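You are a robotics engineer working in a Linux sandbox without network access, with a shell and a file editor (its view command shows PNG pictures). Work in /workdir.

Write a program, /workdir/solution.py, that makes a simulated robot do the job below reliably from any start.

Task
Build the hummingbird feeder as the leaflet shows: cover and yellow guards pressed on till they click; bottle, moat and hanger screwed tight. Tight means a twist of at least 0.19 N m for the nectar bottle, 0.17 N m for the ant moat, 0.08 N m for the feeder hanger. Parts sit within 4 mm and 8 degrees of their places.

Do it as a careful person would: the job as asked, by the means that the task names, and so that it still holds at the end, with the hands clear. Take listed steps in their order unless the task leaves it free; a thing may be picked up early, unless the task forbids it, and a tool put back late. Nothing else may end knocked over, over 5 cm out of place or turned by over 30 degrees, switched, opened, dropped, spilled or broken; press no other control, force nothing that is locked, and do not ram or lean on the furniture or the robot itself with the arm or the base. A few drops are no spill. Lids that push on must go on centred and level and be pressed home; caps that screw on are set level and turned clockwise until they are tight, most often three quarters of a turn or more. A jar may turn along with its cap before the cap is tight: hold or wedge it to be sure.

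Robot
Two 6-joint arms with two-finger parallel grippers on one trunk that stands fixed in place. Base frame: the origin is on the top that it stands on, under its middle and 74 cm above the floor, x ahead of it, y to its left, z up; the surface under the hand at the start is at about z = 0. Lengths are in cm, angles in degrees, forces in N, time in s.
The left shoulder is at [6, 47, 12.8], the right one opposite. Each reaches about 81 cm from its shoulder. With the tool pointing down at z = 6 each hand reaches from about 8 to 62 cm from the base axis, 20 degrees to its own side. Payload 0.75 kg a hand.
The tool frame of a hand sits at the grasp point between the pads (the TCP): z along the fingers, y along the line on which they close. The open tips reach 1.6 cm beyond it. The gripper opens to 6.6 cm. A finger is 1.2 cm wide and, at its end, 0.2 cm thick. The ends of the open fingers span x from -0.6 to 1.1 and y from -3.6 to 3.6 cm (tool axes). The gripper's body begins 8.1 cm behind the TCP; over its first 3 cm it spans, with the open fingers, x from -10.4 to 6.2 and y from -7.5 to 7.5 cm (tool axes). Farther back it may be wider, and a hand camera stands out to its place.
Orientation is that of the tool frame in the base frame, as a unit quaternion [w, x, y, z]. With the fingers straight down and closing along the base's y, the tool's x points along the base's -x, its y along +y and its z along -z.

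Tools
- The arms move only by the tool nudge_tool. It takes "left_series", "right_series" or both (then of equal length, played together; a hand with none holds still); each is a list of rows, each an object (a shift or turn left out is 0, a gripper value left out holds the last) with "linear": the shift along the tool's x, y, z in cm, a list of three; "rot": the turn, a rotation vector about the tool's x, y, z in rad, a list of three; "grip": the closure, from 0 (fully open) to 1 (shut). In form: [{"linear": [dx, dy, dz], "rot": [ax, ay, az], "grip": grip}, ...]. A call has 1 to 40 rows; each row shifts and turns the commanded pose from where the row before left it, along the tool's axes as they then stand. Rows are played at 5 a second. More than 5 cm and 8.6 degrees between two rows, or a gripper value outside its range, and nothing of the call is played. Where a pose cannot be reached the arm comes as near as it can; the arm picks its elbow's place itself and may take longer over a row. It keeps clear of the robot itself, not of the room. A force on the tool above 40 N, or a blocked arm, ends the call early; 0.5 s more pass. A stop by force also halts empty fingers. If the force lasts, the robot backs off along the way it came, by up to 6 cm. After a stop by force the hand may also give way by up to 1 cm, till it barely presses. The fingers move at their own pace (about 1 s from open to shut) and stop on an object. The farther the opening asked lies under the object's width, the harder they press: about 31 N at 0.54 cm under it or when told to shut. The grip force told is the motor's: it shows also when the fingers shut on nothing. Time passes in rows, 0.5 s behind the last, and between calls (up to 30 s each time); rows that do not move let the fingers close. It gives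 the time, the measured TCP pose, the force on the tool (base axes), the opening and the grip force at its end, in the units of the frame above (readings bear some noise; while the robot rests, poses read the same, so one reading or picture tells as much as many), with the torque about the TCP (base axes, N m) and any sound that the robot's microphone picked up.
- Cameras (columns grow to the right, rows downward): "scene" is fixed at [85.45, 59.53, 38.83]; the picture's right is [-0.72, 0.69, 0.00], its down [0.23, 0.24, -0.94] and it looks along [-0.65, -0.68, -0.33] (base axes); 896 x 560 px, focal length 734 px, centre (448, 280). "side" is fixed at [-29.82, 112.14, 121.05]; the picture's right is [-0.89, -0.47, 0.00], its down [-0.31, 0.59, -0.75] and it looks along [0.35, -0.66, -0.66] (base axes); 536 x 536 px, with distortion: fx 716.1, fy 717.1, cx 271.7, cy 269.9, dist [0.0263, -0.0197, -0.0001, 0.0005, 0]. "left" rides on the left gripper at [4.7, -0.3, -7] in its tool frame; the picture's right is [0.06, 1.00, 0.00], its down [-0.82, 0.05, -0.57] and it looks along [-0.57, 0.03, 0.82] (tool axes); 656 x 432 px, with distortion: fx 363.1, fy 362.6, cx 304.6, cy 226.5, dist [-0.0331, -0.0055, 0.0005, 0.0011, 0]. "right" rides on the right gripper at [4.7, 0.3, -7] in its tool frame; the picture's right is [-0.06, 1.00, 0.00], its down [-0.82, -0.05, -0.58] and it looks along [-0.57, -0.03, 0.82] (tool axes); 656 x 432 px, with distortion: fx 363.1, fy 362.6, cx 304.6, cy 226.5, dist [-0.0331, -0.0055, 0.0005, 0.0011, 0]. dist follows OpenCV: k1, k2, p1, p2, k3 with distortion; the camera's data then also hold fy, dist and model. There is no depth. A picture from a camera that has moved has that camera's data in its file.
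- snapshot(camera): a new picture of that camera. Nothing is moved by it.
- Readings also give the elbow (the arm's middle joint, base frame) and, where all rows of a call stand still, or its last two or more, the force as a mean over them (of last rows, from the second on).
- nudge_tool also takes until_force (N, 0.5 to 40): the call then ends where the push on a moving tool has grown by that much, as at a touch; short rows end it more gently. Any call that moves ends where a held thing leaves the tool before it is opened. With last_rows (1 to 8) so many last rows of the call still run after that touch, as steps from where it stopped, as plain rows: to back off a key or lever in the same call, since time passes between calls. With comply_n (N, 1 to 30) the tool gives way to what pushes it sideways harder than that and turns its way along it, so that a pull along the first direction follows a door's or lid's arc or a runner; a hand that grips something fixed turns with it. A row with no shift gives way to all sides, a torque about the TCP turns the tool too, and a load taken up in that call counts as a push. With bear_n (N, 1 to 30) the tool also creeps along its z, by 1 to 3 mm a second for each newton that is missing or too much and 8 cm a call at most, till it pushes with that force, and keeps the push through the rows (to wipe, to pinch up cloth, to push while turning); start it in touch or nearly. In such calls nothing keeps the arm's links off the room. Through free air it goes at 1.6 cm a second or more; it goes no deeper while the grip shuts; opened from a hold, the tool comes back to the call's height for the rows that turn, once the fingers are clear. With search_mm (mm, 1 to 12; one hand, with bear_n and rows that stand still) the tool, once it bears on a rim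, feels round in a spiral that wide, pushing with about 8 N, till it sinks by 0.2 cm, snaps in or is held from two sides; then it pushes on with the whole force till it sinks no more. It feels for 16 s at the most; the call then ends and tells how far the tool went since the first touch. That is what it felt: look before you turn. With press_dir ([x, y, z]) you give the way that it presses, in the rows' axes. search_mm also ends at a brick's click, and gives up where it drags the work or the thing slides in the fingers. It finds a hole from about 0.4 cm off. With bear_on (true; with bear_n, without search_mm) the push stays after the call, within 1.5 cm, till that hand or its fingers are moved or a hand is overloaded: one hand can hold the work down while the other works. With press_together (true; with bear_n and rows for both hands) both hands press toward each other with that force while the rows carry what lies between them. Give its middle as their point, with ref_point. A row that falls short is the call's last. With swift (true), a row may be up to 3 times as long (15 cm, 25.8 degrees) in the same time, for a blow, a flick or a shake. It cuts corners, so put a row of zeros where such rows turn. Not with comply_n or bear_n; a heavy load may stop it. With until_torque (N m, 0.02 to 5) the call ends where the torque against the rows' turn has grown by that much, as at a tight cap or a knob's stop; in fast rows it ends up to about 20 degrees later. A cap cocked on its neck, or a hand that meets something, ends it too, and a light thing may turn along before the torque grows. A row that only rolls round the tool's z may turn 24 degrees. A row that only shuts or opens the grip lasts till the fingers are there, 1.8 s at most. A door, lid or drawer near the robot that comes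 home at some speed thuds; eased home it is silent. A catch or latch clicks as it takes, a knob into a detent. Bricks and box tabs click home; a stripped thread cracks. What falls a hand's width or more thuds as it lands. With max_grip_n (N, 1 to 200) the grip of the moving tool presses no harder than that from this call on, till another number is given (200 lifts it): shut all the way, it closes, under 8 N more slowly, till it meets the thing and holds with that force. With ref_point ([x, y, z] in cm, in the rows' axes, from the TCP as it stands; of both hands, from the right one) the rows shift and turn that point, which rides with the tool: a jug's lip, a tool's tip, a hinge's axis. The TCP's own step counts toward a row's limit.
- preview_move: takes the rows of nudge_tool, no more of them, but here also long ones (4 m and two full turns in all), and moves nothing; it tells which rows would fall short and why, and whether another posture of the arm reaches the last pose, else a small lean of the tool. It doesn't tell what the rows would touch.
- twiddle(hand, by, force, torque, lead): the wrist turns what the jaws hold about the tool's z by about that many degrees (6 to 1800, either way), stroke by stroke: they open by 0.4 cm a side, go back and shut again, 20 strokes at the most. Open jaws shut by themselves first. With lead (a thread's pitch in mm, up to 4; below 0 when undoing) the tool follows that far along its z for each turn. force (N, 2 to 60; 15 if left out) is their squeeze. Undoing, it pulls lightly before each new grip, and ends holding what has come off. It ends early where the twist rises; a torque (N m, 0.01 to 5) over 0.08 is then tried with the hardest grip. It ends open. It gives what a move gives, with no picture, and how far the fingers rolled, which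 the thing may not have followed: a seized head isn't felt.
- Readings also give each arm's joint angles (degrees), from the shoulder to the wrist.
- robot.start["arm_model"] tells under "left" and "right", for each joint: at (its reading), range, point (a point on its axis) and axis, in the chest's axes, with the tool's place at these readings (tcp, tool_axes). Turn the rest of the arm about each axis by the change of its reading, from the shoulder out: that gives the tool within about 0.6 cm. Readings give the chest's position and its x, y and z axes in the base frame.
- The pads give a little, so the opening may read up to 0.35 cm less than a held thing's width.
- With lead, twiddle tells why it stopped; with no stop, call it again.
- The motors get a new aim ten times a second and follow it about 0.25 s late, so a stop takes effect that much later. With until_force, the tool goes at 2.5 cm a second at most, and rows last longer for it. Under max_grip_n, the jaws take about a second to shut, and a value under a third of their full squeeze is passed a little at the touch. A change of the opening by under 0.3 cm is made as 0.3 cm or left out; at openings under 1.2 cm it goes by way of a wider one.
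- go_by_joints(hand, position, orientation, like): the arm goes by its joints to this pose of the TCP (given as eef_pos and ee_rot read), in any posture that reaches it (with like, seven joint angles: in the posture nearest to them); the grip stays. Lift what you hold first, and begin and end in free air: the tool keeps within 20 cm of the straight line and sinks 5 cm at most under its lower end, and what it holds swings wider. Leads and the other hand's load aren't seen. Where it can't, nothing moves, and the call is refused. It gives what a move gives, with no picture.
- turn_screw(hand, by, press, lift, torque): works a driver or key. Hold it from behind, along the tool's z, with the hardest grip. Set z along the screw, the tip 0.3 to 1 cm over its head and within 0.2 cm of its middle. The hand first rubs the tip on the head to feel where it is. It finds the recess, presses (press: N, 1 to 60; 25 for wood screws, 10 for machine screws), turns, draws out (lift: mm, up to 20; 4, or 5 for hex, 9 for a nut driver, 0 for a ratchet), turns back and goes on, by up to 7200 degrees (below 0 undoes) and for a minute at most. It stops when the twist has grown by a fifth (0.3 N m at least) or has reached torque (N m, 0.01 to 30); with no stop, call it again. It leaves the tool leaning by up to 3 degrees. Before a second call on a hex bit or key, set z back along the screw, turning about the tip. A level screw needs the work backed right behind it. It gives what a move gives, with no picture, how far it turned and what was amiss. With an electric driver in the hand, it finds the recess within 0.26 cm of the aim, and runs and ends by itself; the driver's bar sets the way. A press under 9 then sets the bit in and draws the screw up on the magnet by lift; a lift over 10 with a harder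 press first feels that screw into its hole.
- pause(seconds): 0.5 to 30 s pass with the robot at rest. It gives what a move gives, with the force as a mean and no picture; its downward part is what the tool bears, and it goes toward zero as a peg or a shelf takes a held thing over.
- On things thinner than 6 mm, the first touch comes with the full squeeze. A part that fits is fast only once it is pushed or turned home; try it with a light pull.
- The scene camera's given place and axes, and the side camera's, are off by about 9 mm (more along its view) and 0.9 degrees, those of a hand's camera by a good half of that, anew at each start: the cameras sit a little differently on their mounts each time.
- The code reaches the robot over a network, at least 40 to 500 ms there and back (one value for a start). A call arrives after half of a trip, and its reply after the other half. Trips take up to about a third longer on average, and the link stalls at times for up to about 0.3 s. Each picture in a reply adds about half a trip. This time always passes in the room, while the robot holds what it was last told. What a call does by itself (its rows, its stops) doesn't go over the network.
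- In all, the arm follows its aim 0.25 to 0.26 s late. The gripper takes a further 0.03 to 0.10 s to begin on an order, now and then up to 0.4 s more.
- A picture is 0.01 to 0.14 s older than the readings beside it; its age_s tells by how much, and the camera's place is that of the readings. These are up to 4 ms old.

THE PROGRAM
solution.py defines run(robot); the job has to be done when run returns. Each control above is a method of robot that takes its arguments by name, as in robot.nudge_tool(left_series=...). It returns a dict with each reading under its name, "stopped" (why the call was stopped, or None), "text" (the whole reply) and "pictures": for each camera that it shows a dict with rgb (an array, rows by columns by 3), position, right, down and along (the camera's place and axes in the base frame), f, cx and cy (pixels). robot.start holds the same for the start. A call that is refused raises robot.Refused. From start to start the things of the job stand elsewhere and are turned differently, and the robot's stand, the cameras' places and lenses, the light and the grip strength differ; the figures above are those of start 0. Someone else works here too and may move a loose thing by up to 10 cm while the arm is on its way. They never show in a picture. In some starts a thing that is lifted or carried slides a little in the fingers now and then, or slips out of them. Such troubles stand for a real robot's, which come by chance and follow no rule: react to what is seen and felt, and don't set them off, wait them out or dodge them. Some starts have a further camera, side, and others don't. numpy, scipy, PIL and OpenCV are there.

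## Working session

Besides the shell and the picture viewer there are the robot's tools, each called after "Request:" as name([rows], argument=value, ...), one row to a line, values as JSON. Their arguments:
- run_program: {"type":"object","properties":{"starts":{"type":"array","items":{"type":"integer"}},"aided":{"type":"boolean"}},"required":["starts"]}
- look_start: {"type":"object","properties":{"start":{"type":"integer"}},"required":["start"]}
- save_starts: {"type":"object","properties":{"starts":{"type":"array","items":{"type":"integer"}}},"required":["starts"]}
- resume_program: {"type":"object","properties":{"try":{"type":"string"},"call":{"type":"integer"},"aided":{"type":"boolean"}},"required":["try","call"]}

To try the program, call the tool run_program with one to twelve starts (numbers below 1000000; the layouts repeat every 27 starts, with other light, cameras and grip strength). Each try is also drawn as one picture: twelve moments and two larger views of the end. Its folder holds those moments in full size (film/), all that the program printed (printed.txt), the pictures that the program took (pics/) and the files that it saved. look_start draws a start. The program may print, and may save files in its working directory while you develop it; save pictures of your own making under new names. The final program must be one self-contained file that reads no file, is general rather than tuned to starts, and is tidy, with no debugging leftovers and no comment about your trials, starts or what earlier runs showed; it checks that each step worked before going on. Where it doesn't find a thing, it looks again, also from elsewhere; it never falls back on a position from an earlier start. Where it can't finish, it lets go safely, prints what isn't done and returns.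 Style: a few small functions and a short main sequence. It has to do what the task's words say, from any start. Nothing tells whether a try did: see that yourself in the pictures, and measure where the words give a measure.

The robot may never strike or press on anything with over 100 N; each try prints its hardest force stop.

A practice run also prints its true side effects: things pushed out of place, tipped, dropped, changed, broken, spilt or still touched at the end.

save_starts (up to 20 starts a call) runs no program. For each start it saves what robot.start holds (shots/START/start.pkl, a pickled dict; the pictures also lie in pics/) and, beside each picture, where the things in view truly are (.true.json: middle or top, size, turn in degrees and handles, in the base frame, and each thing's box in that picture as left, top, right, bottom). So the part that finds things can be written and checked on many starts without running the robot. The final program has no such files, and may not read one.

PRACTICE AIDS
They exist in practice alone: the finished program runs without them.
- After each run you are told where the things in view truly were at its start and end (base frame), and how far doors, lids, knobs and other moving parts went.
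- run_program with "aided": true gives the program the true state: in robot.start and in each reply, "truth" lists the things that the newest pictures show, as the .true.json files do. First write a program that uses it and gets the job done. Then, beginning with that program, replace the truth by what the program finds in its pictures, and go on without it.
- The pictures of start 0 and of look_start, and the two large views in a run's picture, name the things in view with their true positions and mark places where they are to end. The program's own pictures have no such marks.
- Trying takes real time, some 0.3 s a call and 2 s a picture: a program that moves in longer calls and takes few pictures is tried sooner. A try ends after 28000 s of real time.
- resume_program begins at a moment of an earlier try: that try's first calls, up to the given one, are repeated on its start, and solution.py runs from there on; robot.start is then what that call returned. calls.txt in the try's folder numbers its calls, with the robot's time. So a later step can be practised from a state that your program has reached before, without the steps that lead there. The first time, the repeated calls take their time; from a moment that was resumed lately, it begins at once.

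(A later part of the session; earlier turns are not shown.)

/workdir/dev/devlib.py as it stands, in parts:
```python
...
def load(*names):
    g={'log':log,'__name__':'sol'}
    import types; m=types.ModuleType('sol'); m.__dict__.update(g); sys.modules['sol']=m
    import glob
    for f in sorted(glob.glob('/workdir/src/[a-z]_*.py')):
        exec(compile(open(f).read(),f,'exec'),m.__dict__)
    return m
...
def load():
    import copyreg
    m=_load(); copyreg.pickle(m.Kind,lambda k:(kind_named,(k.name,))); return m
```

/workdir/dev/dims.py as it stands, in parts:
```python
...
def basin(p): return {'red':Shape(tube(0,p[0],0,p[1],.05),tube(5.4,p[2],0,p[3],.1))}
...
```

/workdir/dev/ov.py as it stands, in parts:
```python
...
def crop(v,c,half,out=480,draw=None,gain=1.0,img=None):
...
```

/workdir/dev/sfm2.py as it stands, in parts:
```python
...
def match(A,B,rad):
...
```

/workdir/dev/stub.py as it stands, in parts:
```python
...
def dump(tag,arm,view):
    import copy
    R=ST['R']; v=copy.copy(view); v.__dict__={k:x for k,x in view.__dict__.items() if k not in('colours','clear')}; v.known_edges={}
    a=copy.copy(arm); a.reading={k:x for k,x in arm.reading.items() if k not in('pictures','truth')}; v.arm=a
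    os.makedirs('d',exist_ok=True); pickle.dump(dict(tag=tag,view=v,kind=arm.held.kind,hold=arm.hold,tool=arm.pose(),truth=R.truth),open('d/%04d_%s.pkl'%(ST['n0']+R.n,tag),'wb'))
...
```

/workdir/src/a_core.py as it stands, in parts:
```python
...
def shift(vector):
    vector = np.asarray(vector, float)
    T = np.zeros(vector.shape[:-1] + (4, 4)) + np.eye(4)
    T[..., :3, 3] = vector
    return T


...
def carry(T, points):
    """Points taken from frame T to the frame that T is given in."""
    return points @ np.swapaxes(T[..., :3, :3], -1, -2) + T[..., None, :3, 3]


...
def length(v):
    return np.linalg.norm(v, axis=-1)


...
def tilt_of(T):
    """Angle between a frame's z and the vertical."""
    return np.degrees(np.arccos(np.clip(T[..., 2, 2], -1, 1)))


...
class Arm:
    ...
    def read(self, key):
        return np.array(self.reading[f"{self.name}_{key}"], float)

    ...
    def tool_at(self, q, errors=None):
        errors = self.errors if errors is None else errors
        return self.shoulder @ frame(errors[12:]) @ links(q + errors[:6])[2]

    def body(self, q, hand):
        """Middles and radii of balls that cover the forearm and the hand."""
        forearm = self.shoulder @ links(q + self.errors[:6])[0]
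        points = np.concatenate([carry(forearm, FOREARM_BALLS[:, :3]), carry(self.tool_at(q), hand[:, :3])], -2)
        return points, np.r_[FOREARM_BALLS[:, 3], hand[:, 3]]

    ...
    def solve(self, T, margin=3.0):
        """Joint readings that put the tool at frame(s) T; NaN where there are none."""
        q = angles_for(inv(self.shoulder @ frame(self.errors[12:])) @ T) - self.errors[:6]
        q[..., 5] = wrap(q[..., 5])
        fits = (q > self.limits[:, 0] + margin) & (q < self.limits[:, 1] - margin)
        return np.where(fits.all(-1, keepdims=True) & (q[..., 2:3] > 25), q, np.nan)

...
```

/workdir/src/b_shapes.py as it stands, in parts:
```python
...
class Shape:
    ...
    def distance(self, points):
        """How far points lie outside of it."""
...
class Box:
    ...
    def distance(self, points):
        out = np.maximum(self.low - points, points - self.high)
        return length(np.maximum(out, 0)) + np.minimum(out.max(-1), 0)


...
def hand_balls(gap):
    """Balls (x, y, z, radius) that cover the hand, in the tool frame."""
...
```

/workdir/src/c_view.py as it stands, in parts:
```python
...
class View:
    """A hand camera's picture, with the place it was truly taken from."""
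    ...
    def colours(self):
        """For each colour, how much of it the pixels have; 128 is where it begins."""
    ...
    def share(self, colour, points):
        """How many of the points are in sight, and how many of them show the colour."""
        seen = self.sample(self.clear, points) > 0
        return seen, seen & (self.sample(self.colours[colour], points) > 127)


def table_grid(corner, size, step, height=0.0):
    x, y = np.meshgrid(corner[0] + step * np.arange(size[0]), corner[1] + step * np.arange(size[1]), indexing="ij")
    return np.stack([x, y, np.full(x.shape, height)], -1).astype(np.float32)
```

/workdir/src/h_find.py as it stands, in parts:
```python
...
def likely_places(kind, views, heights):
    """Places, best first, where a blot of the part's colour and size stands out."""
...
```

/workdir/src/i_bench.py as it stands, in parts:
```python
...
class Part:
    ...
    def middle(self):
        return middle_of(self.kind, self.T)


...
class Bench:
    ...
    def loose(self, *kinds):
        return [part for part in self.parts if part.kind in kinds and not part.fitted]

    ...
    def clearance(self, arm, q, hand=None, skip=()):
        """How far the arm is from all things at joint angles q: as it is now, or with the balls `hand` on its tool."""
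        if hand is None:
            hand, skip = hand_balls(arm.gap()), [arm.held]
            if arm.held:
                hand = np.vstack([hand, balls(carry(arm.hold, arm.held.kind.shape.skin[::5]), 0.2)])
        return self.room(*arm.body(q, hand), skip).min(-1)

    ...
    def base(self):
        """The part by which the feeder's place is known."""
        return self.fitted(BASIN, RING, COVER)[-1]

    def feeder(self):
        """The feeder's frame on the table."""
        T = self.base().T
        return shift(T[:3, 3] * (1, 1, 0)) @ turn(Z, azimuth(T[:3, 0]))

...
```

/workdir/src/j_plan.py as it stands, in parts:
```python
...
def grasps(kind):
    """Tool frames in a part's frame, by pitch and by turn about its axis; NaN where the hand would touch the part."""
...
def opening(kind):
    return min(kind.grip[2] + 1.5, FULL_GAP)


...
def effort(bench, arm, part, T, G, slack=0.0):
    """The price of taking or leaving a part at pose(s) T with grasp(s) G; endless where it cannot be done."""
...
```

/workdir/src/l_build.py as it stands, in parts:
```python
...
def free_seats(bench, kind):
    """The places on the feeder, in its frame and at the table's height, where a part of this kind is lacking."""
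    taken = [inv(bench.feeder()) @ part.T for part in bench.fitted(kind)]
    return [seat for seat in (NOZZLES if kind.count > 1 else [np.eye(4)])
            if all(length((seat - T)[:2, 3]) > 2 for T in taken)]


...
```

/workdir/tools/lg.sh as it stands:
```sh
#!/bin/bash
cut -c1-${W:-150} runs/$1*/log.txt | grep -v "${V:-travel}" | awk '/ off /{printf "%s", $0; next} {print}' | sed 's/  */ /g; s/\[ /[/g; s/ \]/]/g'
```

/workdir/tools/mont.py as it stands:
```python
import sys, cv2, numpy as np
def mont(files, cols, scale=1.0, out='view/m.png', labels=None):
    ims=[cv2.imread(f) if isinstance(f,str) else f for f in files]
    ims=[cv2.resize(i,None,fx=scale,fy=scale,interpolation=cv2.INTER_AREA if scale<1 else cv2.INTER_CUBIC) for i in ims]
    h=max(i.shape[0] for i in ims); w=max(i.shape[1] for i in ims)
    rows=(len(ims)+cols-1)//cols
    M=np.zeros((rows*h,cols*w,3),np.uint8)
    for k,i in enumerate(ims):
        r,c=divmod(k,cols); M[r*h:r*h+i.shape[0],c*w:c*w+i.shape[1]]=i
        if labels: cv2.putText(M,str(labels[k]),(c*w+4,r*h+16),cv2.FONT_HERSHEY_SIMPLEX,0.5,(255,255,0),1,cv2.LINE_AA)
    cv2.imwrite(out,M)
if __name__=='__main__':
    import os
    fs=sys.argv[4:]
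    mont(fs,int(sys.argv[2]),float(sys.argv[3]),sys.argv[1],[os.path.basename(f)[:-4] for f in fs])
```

```bash
cd /workdir; cat > dev/place_stats.py <<'E'
import re,sys,glob,numpy as np
np.set_printoptions(precision=2,suppress=True,linewidth=200)
def vec(s): return np.array([float(x) for x in s.split()])
rows=[]
for f in sorted(sum([glob.glob(f'/workdir/runs/{r}*/log.txt') for r in sys.argv[1:]],[])):
    L=open(f).read().split('\n'); F=None
    for i,l in enumerate(L):
        m=re.match(r'inspect basin.* at \[(.*?)\]',l)
        if m: F=vec(m[1])[:2]
        m=re.match(r'plan .* (left|right) ',l)
        if m: arm=m[1]
        m=re.match(r'\s+hold (.*) gap .*ERR \[(.*?)\]',l)
        if m: kind,he=m[1],vec(m[2])[:2]
        m=re.match(r'\s+goal ERR \[(.*?)\]',l)
        if m:
            ge=vec(m[1])[:2]; lo=[]; j=i+1
            while re.match(r'\s+(off|lower|\[)',L[j]):
                k=re.match(r'\s+lower (\S+) \[(.*?)\] (\S+)',L[j])
                if k: lo.append((float(k[1]),vec(k[2]),float(k[3])))
                j+=1
            if not lo: continue
            out=F-[6,47 if arm=='left' else -47]; out/=np.linalg.norm(out); R=np.array([out,[-out[1],out[0]]])
            rows.append((kind,f.split('/')[-2],arm,R@(ge-he),R@lo[0][1][:2],R@lo[-1][1][:2],lo[-1][1][2],lo[-1][2],lo[-1][0]))
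for k in dict.fromkeys(r[0] for r in rows):
    rr=[r for r in rows if r[0]==k]; a=np.array([np.r_[r[3],r[4],r[5]] for r in rr])
    print(k,len(rr),'est err(out,tan)/first/last mean',a.mean(0),'sd',a.std(0))
    for r in rr:
        if r[6]>0.2 or r[8]<-0.1: print('    ',r[1][4:],r[2],r[3],r[4],r[5],'left',r[6],'push',r[7],'cmd',r[8])
E
python3 dev/place_stats.py 032
```

```text
perch ring 12 est err(out,tan)/first/last mean [-0.02  0.08  0.06  0.    0.04  0.  ] sd [0.24 0.16 0.06 0.04 0.09 0.04]
     start37 right [-0.01 -0.13] [0.07 0.06] [0.06 0.01] left -0.03 push 1.5 cmd -0.25
cover 14 est err(out,tan)/first/last mean [0.1  0.05 0.06 0.01 0.12 0.  ] sd [0.12 0.08 0.06 0.06 0.1  0.05]
     start29 right [0.02 0.18] [-0.    0.02] [ 0.09 -0.03] left 0.24 push 7.9 cmd -0.25
     start31 right [0.08 0.09] [0.05 0.1 ] [0.14 0.08] left 0.22 push 8.4 cmd -0.25
     start32 right [0.24 0.13] [0.04 0.  ] [0.22 0.01] left 0.23 push 6.6 cmd -0.25
     start33 right [-0.02  0.02] [ 0.14 -0.09] [ 0.23 -0.1 ] left -0.13 push 6.3 cmd -0.25
     start38 right [0.19 0.14] [ 0.2  -0.03] [0.3  0.01] left 0.13 push 6.8 cmd -0.5
     start38 right [ 0.22 -0.03] [0.03 0.09] [0.13 0.09] left 0.28 push 6.5 cmd 0.0
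     start38 right [0.19 0.04] [ 0.12 -0.08] [ 0.3  -0.05] left 0.23 push 9.0 cmd -0.25
flower 40 est err(out,tan)/first/last mean [-0.    0.06  0.05 -0.02  0.08 -0.  ] sd [0.11 0.09 0.05 0.04 0.09 0.05]
     start30 left [-0.05  0.16] [ 0.09 -0.05] [0.22 0.01] left 0.08 push 6.1 cmd -0.5
     start30 right [0.09 0.08] [ 0.05 -0.04] [ 0.16 -0.02] left 1.19 push 11.3 cmd 0.45
     start30 right [0.09 0.14] [ 0.04 -0.03] [ 0.08 -0.02] left 1.21 push 6.7 cmd 0.9
     start30 right [-0.02  0.14] [ 0.07 -0.02] [0.17 0.01] left 1.22 push 7.8 cmd 0.9
     start31 left [-0.11  0.04] [0.17 0.04] [0.03 0.03] left 0.04 push 1.3 cmd -0.25
     start38 left [0.08 0.07] [0.15 0.02] [0.15 0.02] left 2.11 push 8.6 cmd 1.8
     start38 left [0.08 0.03] [ 0.01 -0.  ] [0.17 0.04] left 0.07 push 5.4 cmd -0.25
     start38 left [0.33 0.12] [ 0.16 -0.02] [ 0.3 -0. ] left 2.13 push 8.1 cmd 1.35
     start38 left [0.18 0.02] [ 0.12 -0.04] [0.34 0.09] left 2.11 push 9.2 cmd 0.9
     start38 left [0.26 0.08] [ 0.03 -0.01] [ 0.23 -0.04] left 0.19 push 4.6 cmd -0.5
bee guard 24 est err(out,tan)/first/last mean [-0.01  0.05  0.03  0.01  0.06  0.01] sd [0.08 0.07 0.05 0.04 0.05 0.04]
     start30 left [0.08 0.08] [ 0.08 -0.04] [ 0.15 -0.04] left 0.7 push 11.3 cmd 0.0
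nectar bottle 5 est err(out,tan)/first/last mean [-0.08 -0.    0.08 -0.03  0.11 -0.04] sd [0.04 0.13 0.06 0.07 0.13 0.08]
     start38 left [-0.14  0.02] [ 0.08 -0.06] [ 0.36 -0.09] left 0.31 push 7.7 cmd -0.5
ant moat 5 est err(out,tan)/first/last mean [-0.07  0.04  0.03 -0.    0.02 -0.02] sd [0.07 0.05 0.02 0.04 0.03 0.02]
hanger 5 est err(out,tan)/first/last mean [ 0.08  0.08 -0.05  0.    0.04 -0.02] sd [0.11 0.11 0.04 0.04 0.13 0.06]
     start30 left [ 0.24 -0.1 ] [ 0.   -0.02] [ 0.25 -0.09] left 0.31 push 7.4 cmd -0.5
     start38 left [0.06 0.18] [-0.11 -0.05] [0.1 0. ] left 0.15 push 7.2 cmd -0.25
```

```bash
cd /workdir; W=120 V="travel\|stock\|calib\|^ *\[\| off \|confirm\|at grasp\|goal\|gripped\|lower [12]\.[^2]\|lower 0.[49]" tools/lg.sh 032_start30 | awk '/SEEN cover/{p=1} /inspect nectar/{p=0} p' | awk '/bear/{printf "%s",$0; next}{print}' | grep -v "^ slide \[-\?0.0\?[0-9]\? -\?0.0\?[0-9]\? -\?0" | head -75
```

```text
SEEN cover 0.92 [-0.02 -0.01 -0.06] 0.11 ERR [0.03 -0.25 -0.04] t0 y0
 locate cover 0.91 [-0.01 -0.03 -0.04] ERR [0.03 -0.26 -0.02] t0 y0
== CP 161 t240 todo 5 03:47
inspect flower 0.78 moved [0.05 -0.01 -0.] tilt 0.00 at [25.56 23.52 1.49] ERR [0.16 -0.28 -0.01] t0 y0
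plan flower left pitch 0 cost 0.01 stop None
 hold flower gap 3.28 ERR [0.11 -0.18 0.03] t0 y0
 hold flower gap 3.28 ERR [0.06 -0.2 0.07] t0 y0
 locate cover 0.71 [0.05 -0. -0.01] ERR [0.08 -0.26 0.02] t0 y0
 lower 0.00 [0.06 -0.05 0.07] 0.20
 bear 10.04 5.96 left at 3.63 0
SEEN flower 0.53 [0.02 -0.09 0.11] 3.21 ERR [0.12 -0.26 0.08] t0 y0
 locate cover 0.75 [-0.01 -0. 0.] ERR [0.07 -0.26 0.03] t0 y0
== CP 203 t297 todo 5 03:48
inspect flower 0.81 moved [0.02 -0.01 0.01] tilt 0.00 at [22.61 41.71 0.79] ERR [0.11 -0.29 -0.01] t0 y0
plan flower left pitch 15 cost 0.75 stop None
 hold flower gap 3.28 ERR [0.22 -0.16 0.02] t1 y0
 hold flower gap 3.28 ERR [0.2 -0.17 0.02] t0 y0
 locate cover 0.56 [0. 0.03 -0.02] ERR [0.08 -0.23 0.] t0 y0
 lower 0.00 [0.06 0.03 0.08] 1.10
 bear 11.06 5.73 left at 3.63 0
SEEN flower 0.61 [0.09 -0.11 0.23] 3.71 ERR [0.1 -0.15 0.2] t0 y0
 locate cover 0.78 [-0.04 0.08 0.01] ERR [0.14 -0.15 0.04] t0 y0
== CP 246 t355 todo 5 03:50
inspect flower 0.77 moved [-0.08 0.21 0.] tilt 0.00 at [26.64 12.34 1.48] ERR [0.04 -0.26 -0.02] t0 y0
plan flower left pitch 0 cost 0.16 stop None
 hold flower gap 3.28 ERR [0.09 -0.29 0.] t0 y0
 hold flower gap 3.28 ERR [-0.02 -0.22 0.01] t0 y0
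 locate cover 0.49 [0.03 -0.07 -0.01] ERR [0.17 -0.22 0.02] t0 y0
 lower 0.00 [-0.09 -0.08 0.04] 5.40
 bear 6.04 5.99 left at 3.63 0
SEEN flower 0.58 [-0.06 0.02 0.05] 1.97 ERR [-0.01 -0.27 0.02] t0 y0
 locate cover 0.44 [-0.03 -0.06 -0.04] ERR [0.04 -0.28 -0.01] t0 y0
== CP 291 t416 todo 5 03:52
inspect flower 0.76 moved [0.01 0.1 0.01] tilt 0.00 at [17.63 18.59 1.49] ERR [0.13 -0.31 -0.01] t0 y0
plan flower left pitch -15 cost 0.37 stop None
 hold flower gap 3.28 ERR [0.01 -0.24 -0.] t0 y0
 hold flower gap 3.10 ERR [-0.02 -0.31 0.08] t1 y0
 locate cover 1.64 [0.08 0.08 -0.] ERR [0.12 -0.21 0.02] t0 y0
 lower 0.00 [0.07 -0.31 0.82] 5.10
 lower -0.25 [0.09 -0.36 0.67] 5.20
 lower -0.50 [0.08 -0.21 0.08] 6.10
 bear 10.83 6.02 left at 3.68 0
SEEN flower 0.39 [-0.19 0.21 0.09] 7.04 ERR [0.07 -0.38 0.06] t0 y0
 locate cover 0.50 [0.09 0.29 -0.] ERR [0.01 -0.22 0.02] t0 y0
TROUBLE the flower does not sit right
== CP 336 t483 todo 5 03:54
 locate cover 0.63 [-0.03 -0.02 -0.06] ERR [0.02 -0.24 -0.03] t0 y0
inspect flower 0.78 moved [-0.06 0.1 -0.07] tilt 0.00 at [20.61 -7.48 4.39] ERR [0.01 -0.28 -0.01] t0 y0
plan flower right pitch 0 cost 0.06 stop None
 hold flower gap 3.28 ERR [0.05 -0.35 0.03] t0 y0
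 hold flower gap 3.28 ERR [0.09 -0.35 -0.] t0 y0
 locate cover 0.49 [-0.08 -0.1 -0.03] ERR [0.04 -0.24 -0.] t0 y0
 hold flower gap 3.28 ERR [0.09 -0.3 -0.03] t0 y0
 locate cover 0.47 [-0.05 0.07 -0.01] ERR [-0.01 -0.17 0.01] t0 y0
 hold flower gap 3.28 ERR [0.15 -0.29 0.01] t0 y0
 locate cover 0.52 [-0.07 0.01 -0.01] ERR [0.01 -0.26 0.01] t0 y0
TROUBLE the flower does not go on
== CP 470 t663 todo 5 03:59
 hold flower gap 3.28 ERR [0.06 -0.36 0.07] t0 y0
 hold flower gap 3.28 ERR [0.1 -0.32 0.03] t0 y0
 lower 0.50 [0.08 0.08 0.53] -0.60
 lower 0.00 [0.03 0.07 0.03] 0.40
 locate cover 0.72 [-0.02 0. -0.04] ERR [0.07 -0.18 -0.02] t0 y0
inspect flower 0.81 moved [-0.01 -0.01 -0.] tilt 0.00 at [21.98 -15.87 0.79] ERR [0.08 -0.27 -0.01] t0 y0
plan flower right pitch 0 cost 0.01 stop None
 hold flower gap 3.28 ERR [0.04 -0.21 -0.03] t0 y0
 hold flower gap 3.28 ERR [0.01 -0.25 -0.02] t0 y0
 locate cover 0.34 [-0.01 -0.02 -0.01] ERR [0.06 -0.21 0.02] t0 y0
 lower 0.00 [0.05 0.09 0.07] 0.40
 bear 8.14 5.91 left at 3.59 0
SEEN flower 0.66 [-0.05 0.07 0.09] 3.61 ERR [0.05 -0.34 0.06] t0 y0
 locate cover 0.46 [0.03 0.08 0.01] ERR [0.08 -0.22 0.03] t0 y0
== CP 607 t850 todo 4 04:03
inspect bee guard 1.00 moved [0.04 0.02 0.01] tilt 0.00 at [45.27 9.07 0.81] ERR [0.07 -0.23 0.01] t0 y0
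plan bee guard left pitch 0 cost 0.08 stop None
```

```bash
cd /workdir; for s in 32 33 37 36; do echo == $s; grep -B4 -m1 "TROUBLE no hand\|TROUBLE the left" runs/032_start$s/log.txt | cut -c1-220; done; echo; grep -A12 "plan cover" runs/032_start27/log.txt | cut -c1-150|grep -v " off"; cat > dev/topview.py <<'E'
import sys; sys.path.insert(0,'/workdir/dev')
from stub import *
def loadB(run,n=None):
    fs=glob.glob(f'/workdir/runs/{run}/b*.pkl'); f=max(fs,key=lambda f:int(f.split('/b')[-1][:-4])) if n is None else f'/workdir/runs/{run}/b{n}.pkl'
    return pickle.load(open(f,'rb'))
def topview(B,c=(28,5),half=45,px=420):
    g=table_grid((c[0]-half,c[1]-half),(px,px),2*half/px); im=np.full((px,px,3),235,np.uint8)
    col={'red':(0,0,200),'green':(0,140,0),'white':(255,255,255),'yellow':(0,220,220),'milky':(230,200,160)}
    for z in (0.3,0.9,1.3,2,3,4.5,6,12):
        p=g+np.float32([0,0,z])
        for sh,T in B.fixtures: im[sh.distance(carry(inv(T),p))<0]=(90,130-int(5*z),160)
        for q in B.parts: im[q.kind.shape.distance(carry(inv(q.T),p))<0]=col[q.kind.colour]
    return im[::-1,::-1].copy()
E
python3 - <<'E'
import sys; sys.path.insert(0,'/workdir/dev')
from topview import *
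ims=[topview(loadB(f'032_start{s}'),c,18,340) for s,c in((32,(19,13)),(33,(17.5,27)),(37,(27.6,6.4)))]
cv2.imwrite('view/m.png',np.hstack(ims))
E
```

```text
== 32
  travel right [  3.28 -34.12 118.48  -1.3   96.98  -4.28] 1 0
  travel left [-66.44  -5.58 123.05  -4.46  50.44  15.65] 1 0
  travel left [-80.39  47.56  57.18  16.07 119.91  22.04] 1 0
inspect flower 0.68 moved [-0.1  -0.    0.02] tilt 48.99 at [18.91 13.52  1.16] ERR [0.01 0.12 0.06] t49 y0
TROUBLE no hand can get at the flower
== 33
== CP 410 t508 todo 4 03:55
  travel left [-68.62  25.33 100.68   4.67 100.68  11.55] 2 0
  travel left [-44.14 -22.52 141.72 -17.01  57.89  84.98] 1 0
inspect bee guard 0.76 moved [ 0.06 -0.01 -0.  ] tilt 180.00 at [17.09 27.47  0.8 ] ERR [-0.41  0.17  0.  ] t180 y0
TROUBLE no hand can get at the bee guard
== 37
== CP 245 t290 todo 5 03:48
  travel left [-54.62  20.73  87.82 -12.25  69.03  90.63] 1 0
  travel left [-70.38   4.93 114.85  18.38  38.23 -41.02] 1 0
inspect flower 0.68 moved [-0.06 -0.14  0.  ] tilt 0.00 at [27.2   6.53  0.79] ERR [-0.4   0.13 -0.01] t0 y0
TROUBLE no hand can get at the flower
== 36
   REFUSED go_by_joints it found no way there; nothing moved
   REFUSED go_by_joints it found no way there; nothing moved
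   REFUSED go_by_joints it found no way there; nothing moved
   REFUSED go_by_joints it found no way there; nothing moved
TROUBLE the left arm cannot go there

plan cover right pitch 0 cost 0.02 stop None
  travel right [38.39 32.51 70.8   5.92 75.95 39.2 ] 1 0
  confirm cover 0.58 [ 0.03 -0.04  0.   -0.   -0.    0.74] ERR [-0.24 -0.32  0.02] t0 y0
  at grasp [-0.02  0.05 -0.05 -0.13 -0.23 -0.08] [ 0.1 -0.1  1.2]
  gripped 3.70 32.8 [0.  0.  3.4]
   slide [0. 0. 0.] 0.53 382
  hold cover gap 3.70 ERR [-0.29 -0.23 -0.04] t0 y0
  travel right [59.64 27.78 75.52  5.8  75.73 33.99] 2 0
   [247 go_by_joints] stopped (right hand): the held thing left the tool; the commanded pose is now the measured one | stopped (right hand): the held 
TROUBLE stopped (right hand): the held thing left the tool; the commanded pose is now the measured one
```

View /workdir/view/m.png

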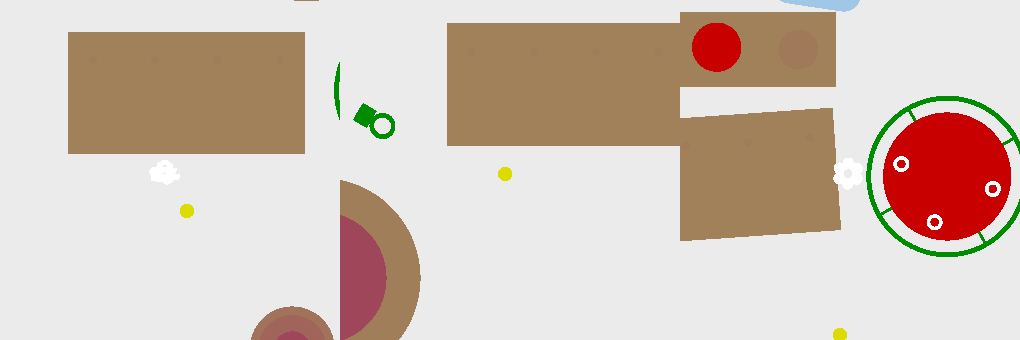

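```bash
cd /workdir; cat > dev/why.py <<'E'
import sys; sys.path.insert(0,'/workdir/dev')
from topview import *
def why(B,part,T):
    G=grasps(part.kind)
    for arm in B.arms:
        out=[]
        for p,g in zip(PITCHES,G):
            tools=T@g; fair=(np.abs(tools[:,2,1])<0.14)&(tools[:,2,2]<0.1)
            if not fair.any(): continue
            q=arm.solve(tools[fair]); ok=np.isfinite(q).all(-1)
            if not ok.any(): out.append('%d:reach'%p); continue
            fr=B.clearance(arm,q[ok],hand_balls(opening(part.kind)),[part])
            out.append('%d:%.2f/%.1f'%(p,fr.max(),effort(B,arm,part,T,g).min()))
        print('  ',arm.name,' '.join(out))
if __name__=='__main__':
  for s,k in((32,FLOWER),(33,GUARD),(37,FLOWER)):
    B=loadB(f'032_start{s}'); part=B.loose(k)[0]; print(s,part.middle(),tilt_of(part.T)); why(B,part,part.T)
    seat=S.free_seats(B,k)[0]; print(' goal'); why(B,part,B.feeder()@seat@shift(HEIGHTS[k][1]*Z))
E
python3 dev/why.py; grep -A3 -m1 "^--- .* go_by" runs/032_start36/calls_full.txt | head -1 | cut -c1-10; grep -B8 -m1 "REFUSED" runs/032_start36/log.txt | cut -c1-150; tail -30 runs/032_start36/calls_full.txt | grep "joint angles\|eef"
```

```text
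32 [18.92 13.54  1.16] 48.10514066830245
   left 
   right 
 goal
   left -90:-1.85/inf -75:0.10/4.3 -60:0.45/5.3 -45:0.45/2.5 -30:0.43/0.6 -15:0.26/1.0 0:reach 15:0.16/2.9 30:0.36/2.0 45:0.50/2.8 60:-0.21/inf 75:-3.80/inf 90:-6.85/inf
   right -90:-1.85/inf -75:0.10/7.5 -60:0.45/2.7 -45:0.45/1.6 -30:0.50/0.7 -15:0.60/0.2 0:0.74/0.0 15:0.63/0.2 30:0.55/0.6 45:0.52/1.3 60:-0.21/inf 75:-3.80/inf 90:-6.85/inf
33 [17.02 27.46  0.8 ] 180.0
   left -180:0.01/1.4 -165:-0.10/inf -150:-0.18/inf -135:-0.59/inf -120:-4.46/inf -105:-8.05/inf -90:-11.10/inf 90:-6.10/inf 105:-3.84/inf 120:-1.33/inf 135:-0.28/inf 150:-0.23/inf 165:-0.13/inf
   right -180:reach -165:reach -150:reach -135:reach -120:-4.46/inf -105:-8.05/inf -90:reach 90:reach 105:-3.84/inf 120:-1.33/inf 135:reach 150:reach 165:reach
 goal
   left -90:-0.87/inf -75:-0.33/inf -60:0.12/3.4 -45:0.16/2.0 -30:0.18/1.0 -15:0.28/0.3 0:0.41/inf 15:0.30/0.4 30:0.23/1.0 45:0.24/1.8 60:0.23/3.1 75:-2.50/inf 90:-5.55/inf
   right -90:-0.55/inf -75:0.11/4.6 -60:0.16/3.0 -45:0.16/2.0 -30:0.18/1.1 -15:0.28/0.3 0:0.41/0.0 15:0.30/0.3 30:0.23/0.9 45:0.24/1.7 60:0.23/2.8 75:-2.50/inf 90:-5.55/inf
37 [27.16  6.55  0.79] 1.2074182697257333e-06
   left -90:-5.43/inf -75:-3.18/inf -60:-0.67/inf -45:-0.16/inf -30:-0.26/inf -15:-0.16/inf 0:-0.06/inf 15:-0.14/inf 30:-0.21/inf 45:-0.42/inf 60:-3.80/inf 75:-7.38/inf 90:-10.43/inf
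   right -90:-5.43/inf -75:-3.18/inf -60:-0.67/inf -45:-0.52/inf -30:-0.27/inf -15:-0.29/inf 0:-0.06/inf 15:-0.18/inf 30:-0.34/inf 45:-0.42/inf 60:-3.80/inf 75:-7.38/inf 90:-10.43/inf
 goal
   left -90:-1.85/inf -75:-0.56/inf -60:0.45/2.6 -45:0.45/1.5 -30:0.50/0.7 -15:0.60/0.2 0:0.74/inf 15:0.63/0.3 30:0.55/0.7 45:0.52/1.5 60:-0.51/inf 75:-3.80/inf 90:-6.85/inf
   right -90:-1.85/inf -75:0.33/4.8 -60:0.45/2.9 -45:0.45/1.5 -30:0.50/0.7 -15:0.60/0.2 0:0.74/0.0 15:0.63/0.2 30:0.55/0.6 45:0.52/1.4 60:-0.21/inf 75:-3.80/inf 90:-6.85/inf
--- 1 go_b
  left at 3.59 0
  travel left [-66.42  16.79  90.68  11.66  51.05 -33.83] 1 0
  travel left [-34.43  48.46  58.72 -58.81  93.47 -67.92] 2 0
SEEN flower 0.63 [0.06 0.2  0.16] 3.25 ERR [-0.08  0.24  0.14] t0 y0
  locate cover 0.63 [ 0.02  0.1  -0.03] ERR [-0.13  0.17 -0.  ] t0 y0
== CP 286 t335 todo 5 03:50
  travel left [  6.63   9.33 125.01 -11.98  92.42 -10.28] 2 0
  travel left [-70.37  -0.18 137.99  19.38  85.88  18.79] 3 0
   REFUSED go_by_joints it found no way there; nothing moved
right_eef_pos: [23.85, -46.59, 24.2]
right_joint angles: [4.0, -34.1, 0.0, 118.0, -2.4, 96.4, -0.4]
left_eef_pos: [17.69, 37.07, 8.71]
left_joint angles: [60.3, -6.8, 0.0, 135.9, -15.2, 86.7, -15.0]
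right_eef_pos: [23.86, -46.59, 24.23]
right_joint angles: [4.0, -34.1, 0.0, 118.0, -2.4, 96.4, -0.4]
```

```bash
cd /workdir; ls runs/032_start39/pics | grep -v json | sed -n '30,36p' | tr '\n' ' '; ls runs/032_start27/pics | grep -v json | wc -l; python3 - <<'E'
import pickle,glob
S=pickle.load(open(sorted(glob.glob('shots/*/start.pkl'))[0],'rb')); print(S['arm_model']['left']['range'])
E
ls runs/032_start39/pics | grep -v json | awk -F_ '$1>115 && $1<125'; ls runs/032_start27/pics | grep -v json | awk -F_ '$1>300 && $1<345'
```

```text
098_right.png 104_right.png 107_right.png 111_right.png 114_right.png 119_right.png 125_right.png 162
[[-175.0, 175.0], [-104.0, 70.0], [0.0, 0.0], [2.0, 178.0], [-175.0, 175.0], [-105.0, 126.0], [-175.0, 175.0]]
119_right.png
301_left.png
304_left.png
307_left.png
311_left.png
314_left.png
317_left.png
320_left.png
324_left.png
328_right.png
331_right.png
334_right.png
337_right.png
340_right.png
344_right.png
```

```bash
cd /workdir; ls runs/032_start39/pics | grep -v json | awk -F_ '$1>=119 && $1<128' | tr '\n' ' '; ls runs/032_start27/pics | grep -v json | awk -F_ '$1>344 && $1<375'| tr '\n' ' '; ls runs/032_start34/pics | grep -v json | awk -F_ '$1>=115 && $1<128' | tr '\n' ' '; python3 tools/mont.py view/m.png 3 0.55 runs/032_start39/pics/119_right.png $(ls runs/032_start34/pics/1[12]*right.png | sed -n 3p) runs/032_start27/pics/334_right.png
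```

```text
119_right.png 125_right.png 347_right.png 350_right.png 353_right.png 356_right.png 359_right.png 363_right.png 366_right.png 369_right.png 372_right.png 116_right.png 123_right.png 126_right.png 
```

View /workdir/view/m.png

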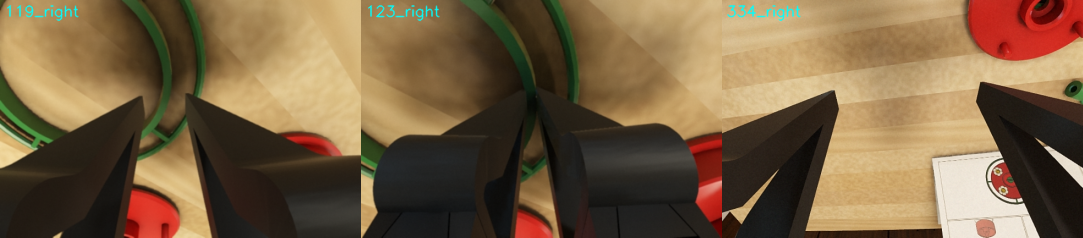

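```bash
cd /workdir; df -h . | tail -1; grep -A4 -m1 "snapshot" runs/032_start39/calls_full.txt | cut -c1-200; cat runs/032_start39/pics/119_right.json | tr -d ' \n' | cut -c1-600; echo; grep -c "snapshot" runs/032_start39/calls_full.txt; ls runs/032_start39/pics/*.png | wc -l; ls runs/032_start39/pics/ | head -12 | tr '\n' ' '
```

```text
/dev/vda        252G  4.4G   77G   6% /
--- 4 snapshot {'camera': 'left'}
taken
--- 5 go_by_joints {'hand': 'left', 'position': [39.38239022596365, 36.96910924241645, 19.639569542048694], 'orientation': [-0.05650176849386943, 0.05581338596139376, 0.9967630532853238, 0.01248325718
time_s: 7.7
left_eef_pos: [38.88, 36.93, 19.02]
{"position":[22.8,-25.35,13.98],"right":[-0.6266,0.779,0.0228],"down":[0.6359,0.4942,0.5928],"along":[0.4506,0.386,-0.805],"f":363.1,"cx":304.6,"cy":226.5,"fy":362.6,"dist":[-0.0331,-0.0055,0.0005,0.0011,0],"model":"radial","age_s":0.023}

154
158
000_left.json 000_left.png 000_right.json 000_right.png 000_scene.json 000_scene.png 000_side.json 000_side.png 005_left.json 005_left.png 008_left.json 008_left.png 
```

```bash
cd /workdir; cat >> dev/topview.py <<'E'
def views_of(run,B,lo,hi):
    """Views taken between my call numbers lo and hi"""
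    import re,json,copy
    txt=open(f'/workdir/runs/{run}/calls_full.txt').read().split('--- ')[1:]; out=[]; k=0
    pics=[f for f in sorted(glob.glob(f'/workdir/runs/{run}/pics/*.png'),key=lambda f:int(f.split('/')[-1].split('_')[0])) if not f.split('/')[-1].startswith('000_')]
    for i,t in enumerate(txt):
        n,tool=t.split()[:2]
        if tool!='snapshot': last=t; continue
        f=pics[k]; k+=1; name=re.search(r"'camera': '(\w+)'",t)[1]
        if lo<=int(n)<=hi and name!='scene':
            arm=[a for a in B.arms if a.name==name][0]
            arm.reading={**arm.reading,**{name+'_'+key:json.loads(re.search(name+'_'+key+r': (.*)',last)[1]) for key in('joint angles','finger_gap')}}
            p=json.load(open(f[:-3]+'json')); p['rgb']=cv2.imread(f)[...,::-1].copy(); v=View(p,arm); v.n=int(n); out.append(v)
    return out
E
python3 - <<'E'
import sys; sys.path.insert(0,'/workdir/dev')
from topview import *
ims=[]
for run,n in(('032_start39',123),('032_start34',122)):
    B=loadB(run,n); V=views_of(run,B,n-8,n); print([v.n for v in V])
    for v in V[-2:]:
        m=(v.colours['green']>127); im=v.rgb[...,::-1].copy(); e=cv2.morphologyEx(m.astype(np.uint8),cv2.MORPH_GRADIENT,np.ones((2,2)))>0; im[e]=(255,255,0)
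        ims.append(crop(v,B.base().middle(),9.5,300,img=im))
cv2.imwrite('view/m.png',np.hstack(ims))
E
```

```text
[120, 123]
[119, 122]
```

View /workdir/view/m.png

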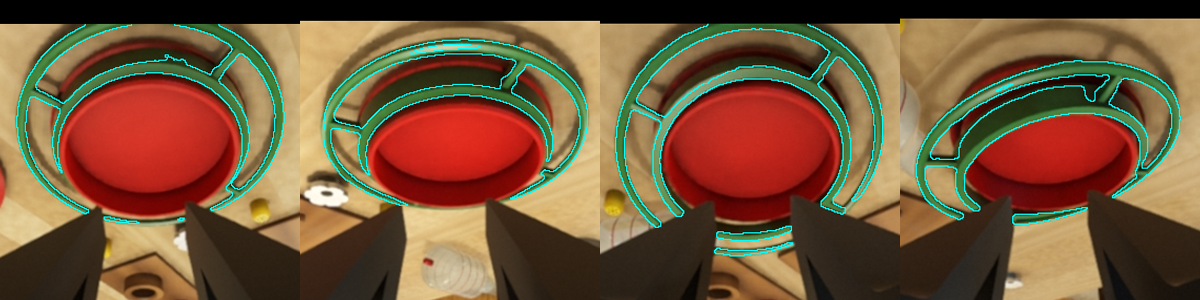

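```bash
cd /workdir; for f in runs/032_start*/log.txt; do echo -n "${f:14:2}: "; grep -A1 " slide" $f | tr -d '[]' | awk '/slide/{big=(($2>0.09||$2<-0.09||$3>0.09||$3<-0.09||$4>2||$4<-2)); s=$2" "$3" "$4" L"$5; next} /hold/&&big{sub(/ *hold /,""); gsub(/  +/," "); printf "\n     %s | %s", s, $0}'; echo; done | cut -c1-110 | grep -v "^[0-9]*: $" ; grep -B3 -A12 "left the tool" runs/032_start30/log.txt | grep -v travel | cut -c1-120 | head -20; grep -h "^inspect" runs/032*/log.txt | tr -d '[]' | awk '{for(i=1;i<=NF;i++) if($i=="moved"){d=sqrt($(i+1)^2+$(i+2)^2); if(d>0.6||$(i-1)<0.45) print}}' | cut -c1-120
```

```text
     0.02 -0.47 -1.4 L0.17 | cover gap 3.72 ERR -0.25 -0.27 -0. t3 y0
     -0.04 -0.41 -1.4 L0.18 | cover gap 3.72 ERR -0.4 -0.11 -0.09 t3 y0
     -0.07 -0.51 -3. L0.27 | cover gap 3.69 ERR 0.29 0.07 -0.13 t3 y0
     -0.08 -0.5 -3.4 L0.30 | cover gap 3.69 ERR 0.33 0.25 -0.08 t1 y0
     -0.03 -0.44 -2. L0.29 | cover gap 3.70 ERR -0.41 -0.38 -0.02 t3 y0
     -0.07 -0.38 -2.6 L0.32 | cover gap 3.70 ERR -0.31 -0.15 -0.15 t1 y0
     -0.02 -0.53 -1.6 L0.30 | cover gap 3.70 ERR -0.4 -0.35 -0. t1 y0
     -0.02 -0.53 -1.6 L0.33 | cover gap 3.70 ERR -0.33 -0.17 -0.09 t1 y0
     0.02 0.11 0. L0.28 | cover gap 3.70 ERR -0.43 -0.33 -0.06 t0 y2
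     -0.08 -0.44 -2. L0.20 | cover gap 3.70 ERR -0.33 -0.37 -0.1 t1 y2
     -0.08 -0.44 -2. L0.21 | cover gap 3.70 ERR -0.25 -0.14 -0.11 t1 y3
     -0.03 0.2 0. L0.24 | cover gap 3.70 ERR -0.47 -0.37 -0.04 t0 y5
     0. -0.1 -2.4 L0.41 | flower gap 3.27 ERR -0.53 -0.03 0.18 t5 y0
   slide [0. 0. 0.] 0.51 359
  hold hanger gap 2.10 ERR [ 0.13 -0.25  0.02] t90 y0
   [1039 go_by_joints] stopped (left hand): the held thing left the tool; the commanded pose is now the measured one | s
TROUBLE stopped (left hand): the held thing left the tool; the commanded pose is now the measured one
== CP 1039 t1546 todo 1 04:30
inspect perch ring 0.31 moved -0.05 -0.11  0.05 tilt 0.00 at 27.82 -6.32  1.44 ERR -0.58 -0.02 -0.06 t0 y0
```

```bash
cd /workdir; python3 - <<'E'
import re,glob
for f in sorted(glob.glob('runs/032*/log.txt')):
    out=[];L=open(f).read().split('\n'); g=[]
    for i,l in enumerate(L):
        m=re.match(r'plan (.*) (left|right) pitch (\S+)',l)
        if m: kind=m[1]; b=[]; pitch=m[3]
        m=re.match(r'\s+gripped \S+ (\S+)',l)
        if m: g.append(float(m[1]))
        m=re.match(r'\s+bear (\S+) (\S+)',l)
        if m and 'kind' in dir(): b.append((float(m[1]),float(m[2])))
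        m=re.match(r'\s+left at (\S+) (\d)',l)
        if m and kind in('cover','bee guard'):
            z=float(m[1]); dz=z-b[-1][1] if b else 0
            if kind=='cover': out.append('C%s[%s]'%(m[2],' '.join('%d:%.2f'%(x,y+dz) for x,y in b if 7<x<17 or (x,y)==b[-1])))
            else: out.append('g%s:%d'%(m[2],max([x for x,y in b],default=0)))
    print(f[14:16],'grip%d'%(sum(g)/len(g)),' '.join(out))
E
python3 - <<'E'
import sys; sys.path.insert(0,'/workdir/dev')
from topview import *
B=loadB('032_start36'); a=B.arms[0]
for q in([-70.37,-0.18,137.99,19.38,85.88,18.79],[-60.3,-6.8,135.9,15.2,86.7,15]):
    p,r=a.body(np.array(q),hand_balls(6.6)); d=length(p[:,:2]-[6,47])-r; i=d.argmin(); print(d[i],p[i],a.tool_at(np.array(q))[:3,3], (d[p[:,2]>10]).min())
part=B.loose(FLOWER)[0]
sys.path.insert(0,'dev'); from why import why; why(B,part,part.T)
E
```

```text
27 grip33 
29 grip32 C1[9:2.69 15:2.60 19:2.04] g1:17 g1:20 g1:21 g1:19
30 grip33 C1[9:2.44 15:2.41 19:2.33] g1:21 g1:16 g1:11 g1:13
31 grip32 C0[10:2.73 15:2.61 33:2.26] C1[10:2.48 15:2.47 18:2.34] g1:18 g1:11 g1:17 g1:23
32 grip33 C0[10:2.69 16:2.69 31:2.17] C1[12:2.45 15:2.44 21:2.32]
33 grip33 C1[7:2.50 12:2.48 16:2.48 20:2.36] g1:22 g1:20 g1:15
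34 grip33 
35 grip32 C1[11:2.47 16:2.46 18:2.35] g1:20 g1:23 g1:16 g1:16
36 grip28 C1[10:2.45 16:2.44 18:2.34]
37 grip33 C1[11:2.48 15:2.47 19:2.38]
38 grip33 C0[12:2.70 33:2.26] C0[8:2.80 13:2.65 15:2.63 32:2.18] C0[10:2.69 13:2.68 30:2.07] C1[10:2.46 16:2.45 22:2.34] g1:11 g1:18 g1:19 g1:23
39 grip32 
1.0858435453489834 [ 8.   41.25 42.77] [17.08 36.98  7.11] 1.0858435453489834
-2.409701461676355 [ 7.27 44.74 43.27] [18.1  37.25  8.9 ] -2.409701461676355
   left -90:-5.45/inf -75:-8.81/inf -60:-0.68/inf -45:-0.05/inf -30:-0.18/inf -15:-0.68/inf 0:-0.96/inf 15:0.55/1.4 30:0.47/1.1 45:0.02/2.5 60:-3.81/inf 75:-7.40/inf 90:-10.45/inf
   right -90:reach -75:reach -60:reach -45:reach -30:reach -15:reach 0:reach 15:reach 30:reach 45:reach 60:reach 75:reach 90:reach
```

```bash
cd /workdir; grep "CP" runs/032_start27/log.txt | tr '\n' ' '; cat > dev/t27.py <<'E'
import sys; sys.path.insert(0,'/workdir/dev')
from topview import *
run='032_start27'; B=loadB(run,341) if os.path.exists(f'runs/{run}/b341.pkl') else loadB(run)
V=views_of(run,B,248,345); print(len(V))
P=likely_places(COVER,V,[1.9,4.3]); print(P)
pl=np.array([36.7,-6.6,3]); W=sorted((v for v in V if v.share('red',pl[None])[0][0]),key=lambda v:length(v.eye-pl))[:4]
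cv2.imwrite('view/m.png',np.hstack([crop(v,pl,12,280) for v in W]))
pickle.dump((B,V),open('/tmp/t27.pkl','wb'))
E
python3 dev/t27.py
```

```text
== CP 81 t84 todo 8 03:41 == CP 87 t110 todo 7 03:42 == CP 97 t121 todo 7 03:42 == CP 226 t256 todo 6 03:45 == CP 247 t278 todo 6 03:46 == CP 335 t371 todo 6 03:48 == CP 426 t468 todo 6 03:50 == CP 517 t566 todo 6 03:53 29
[array([36.1, -6.2,  1.9])]
```

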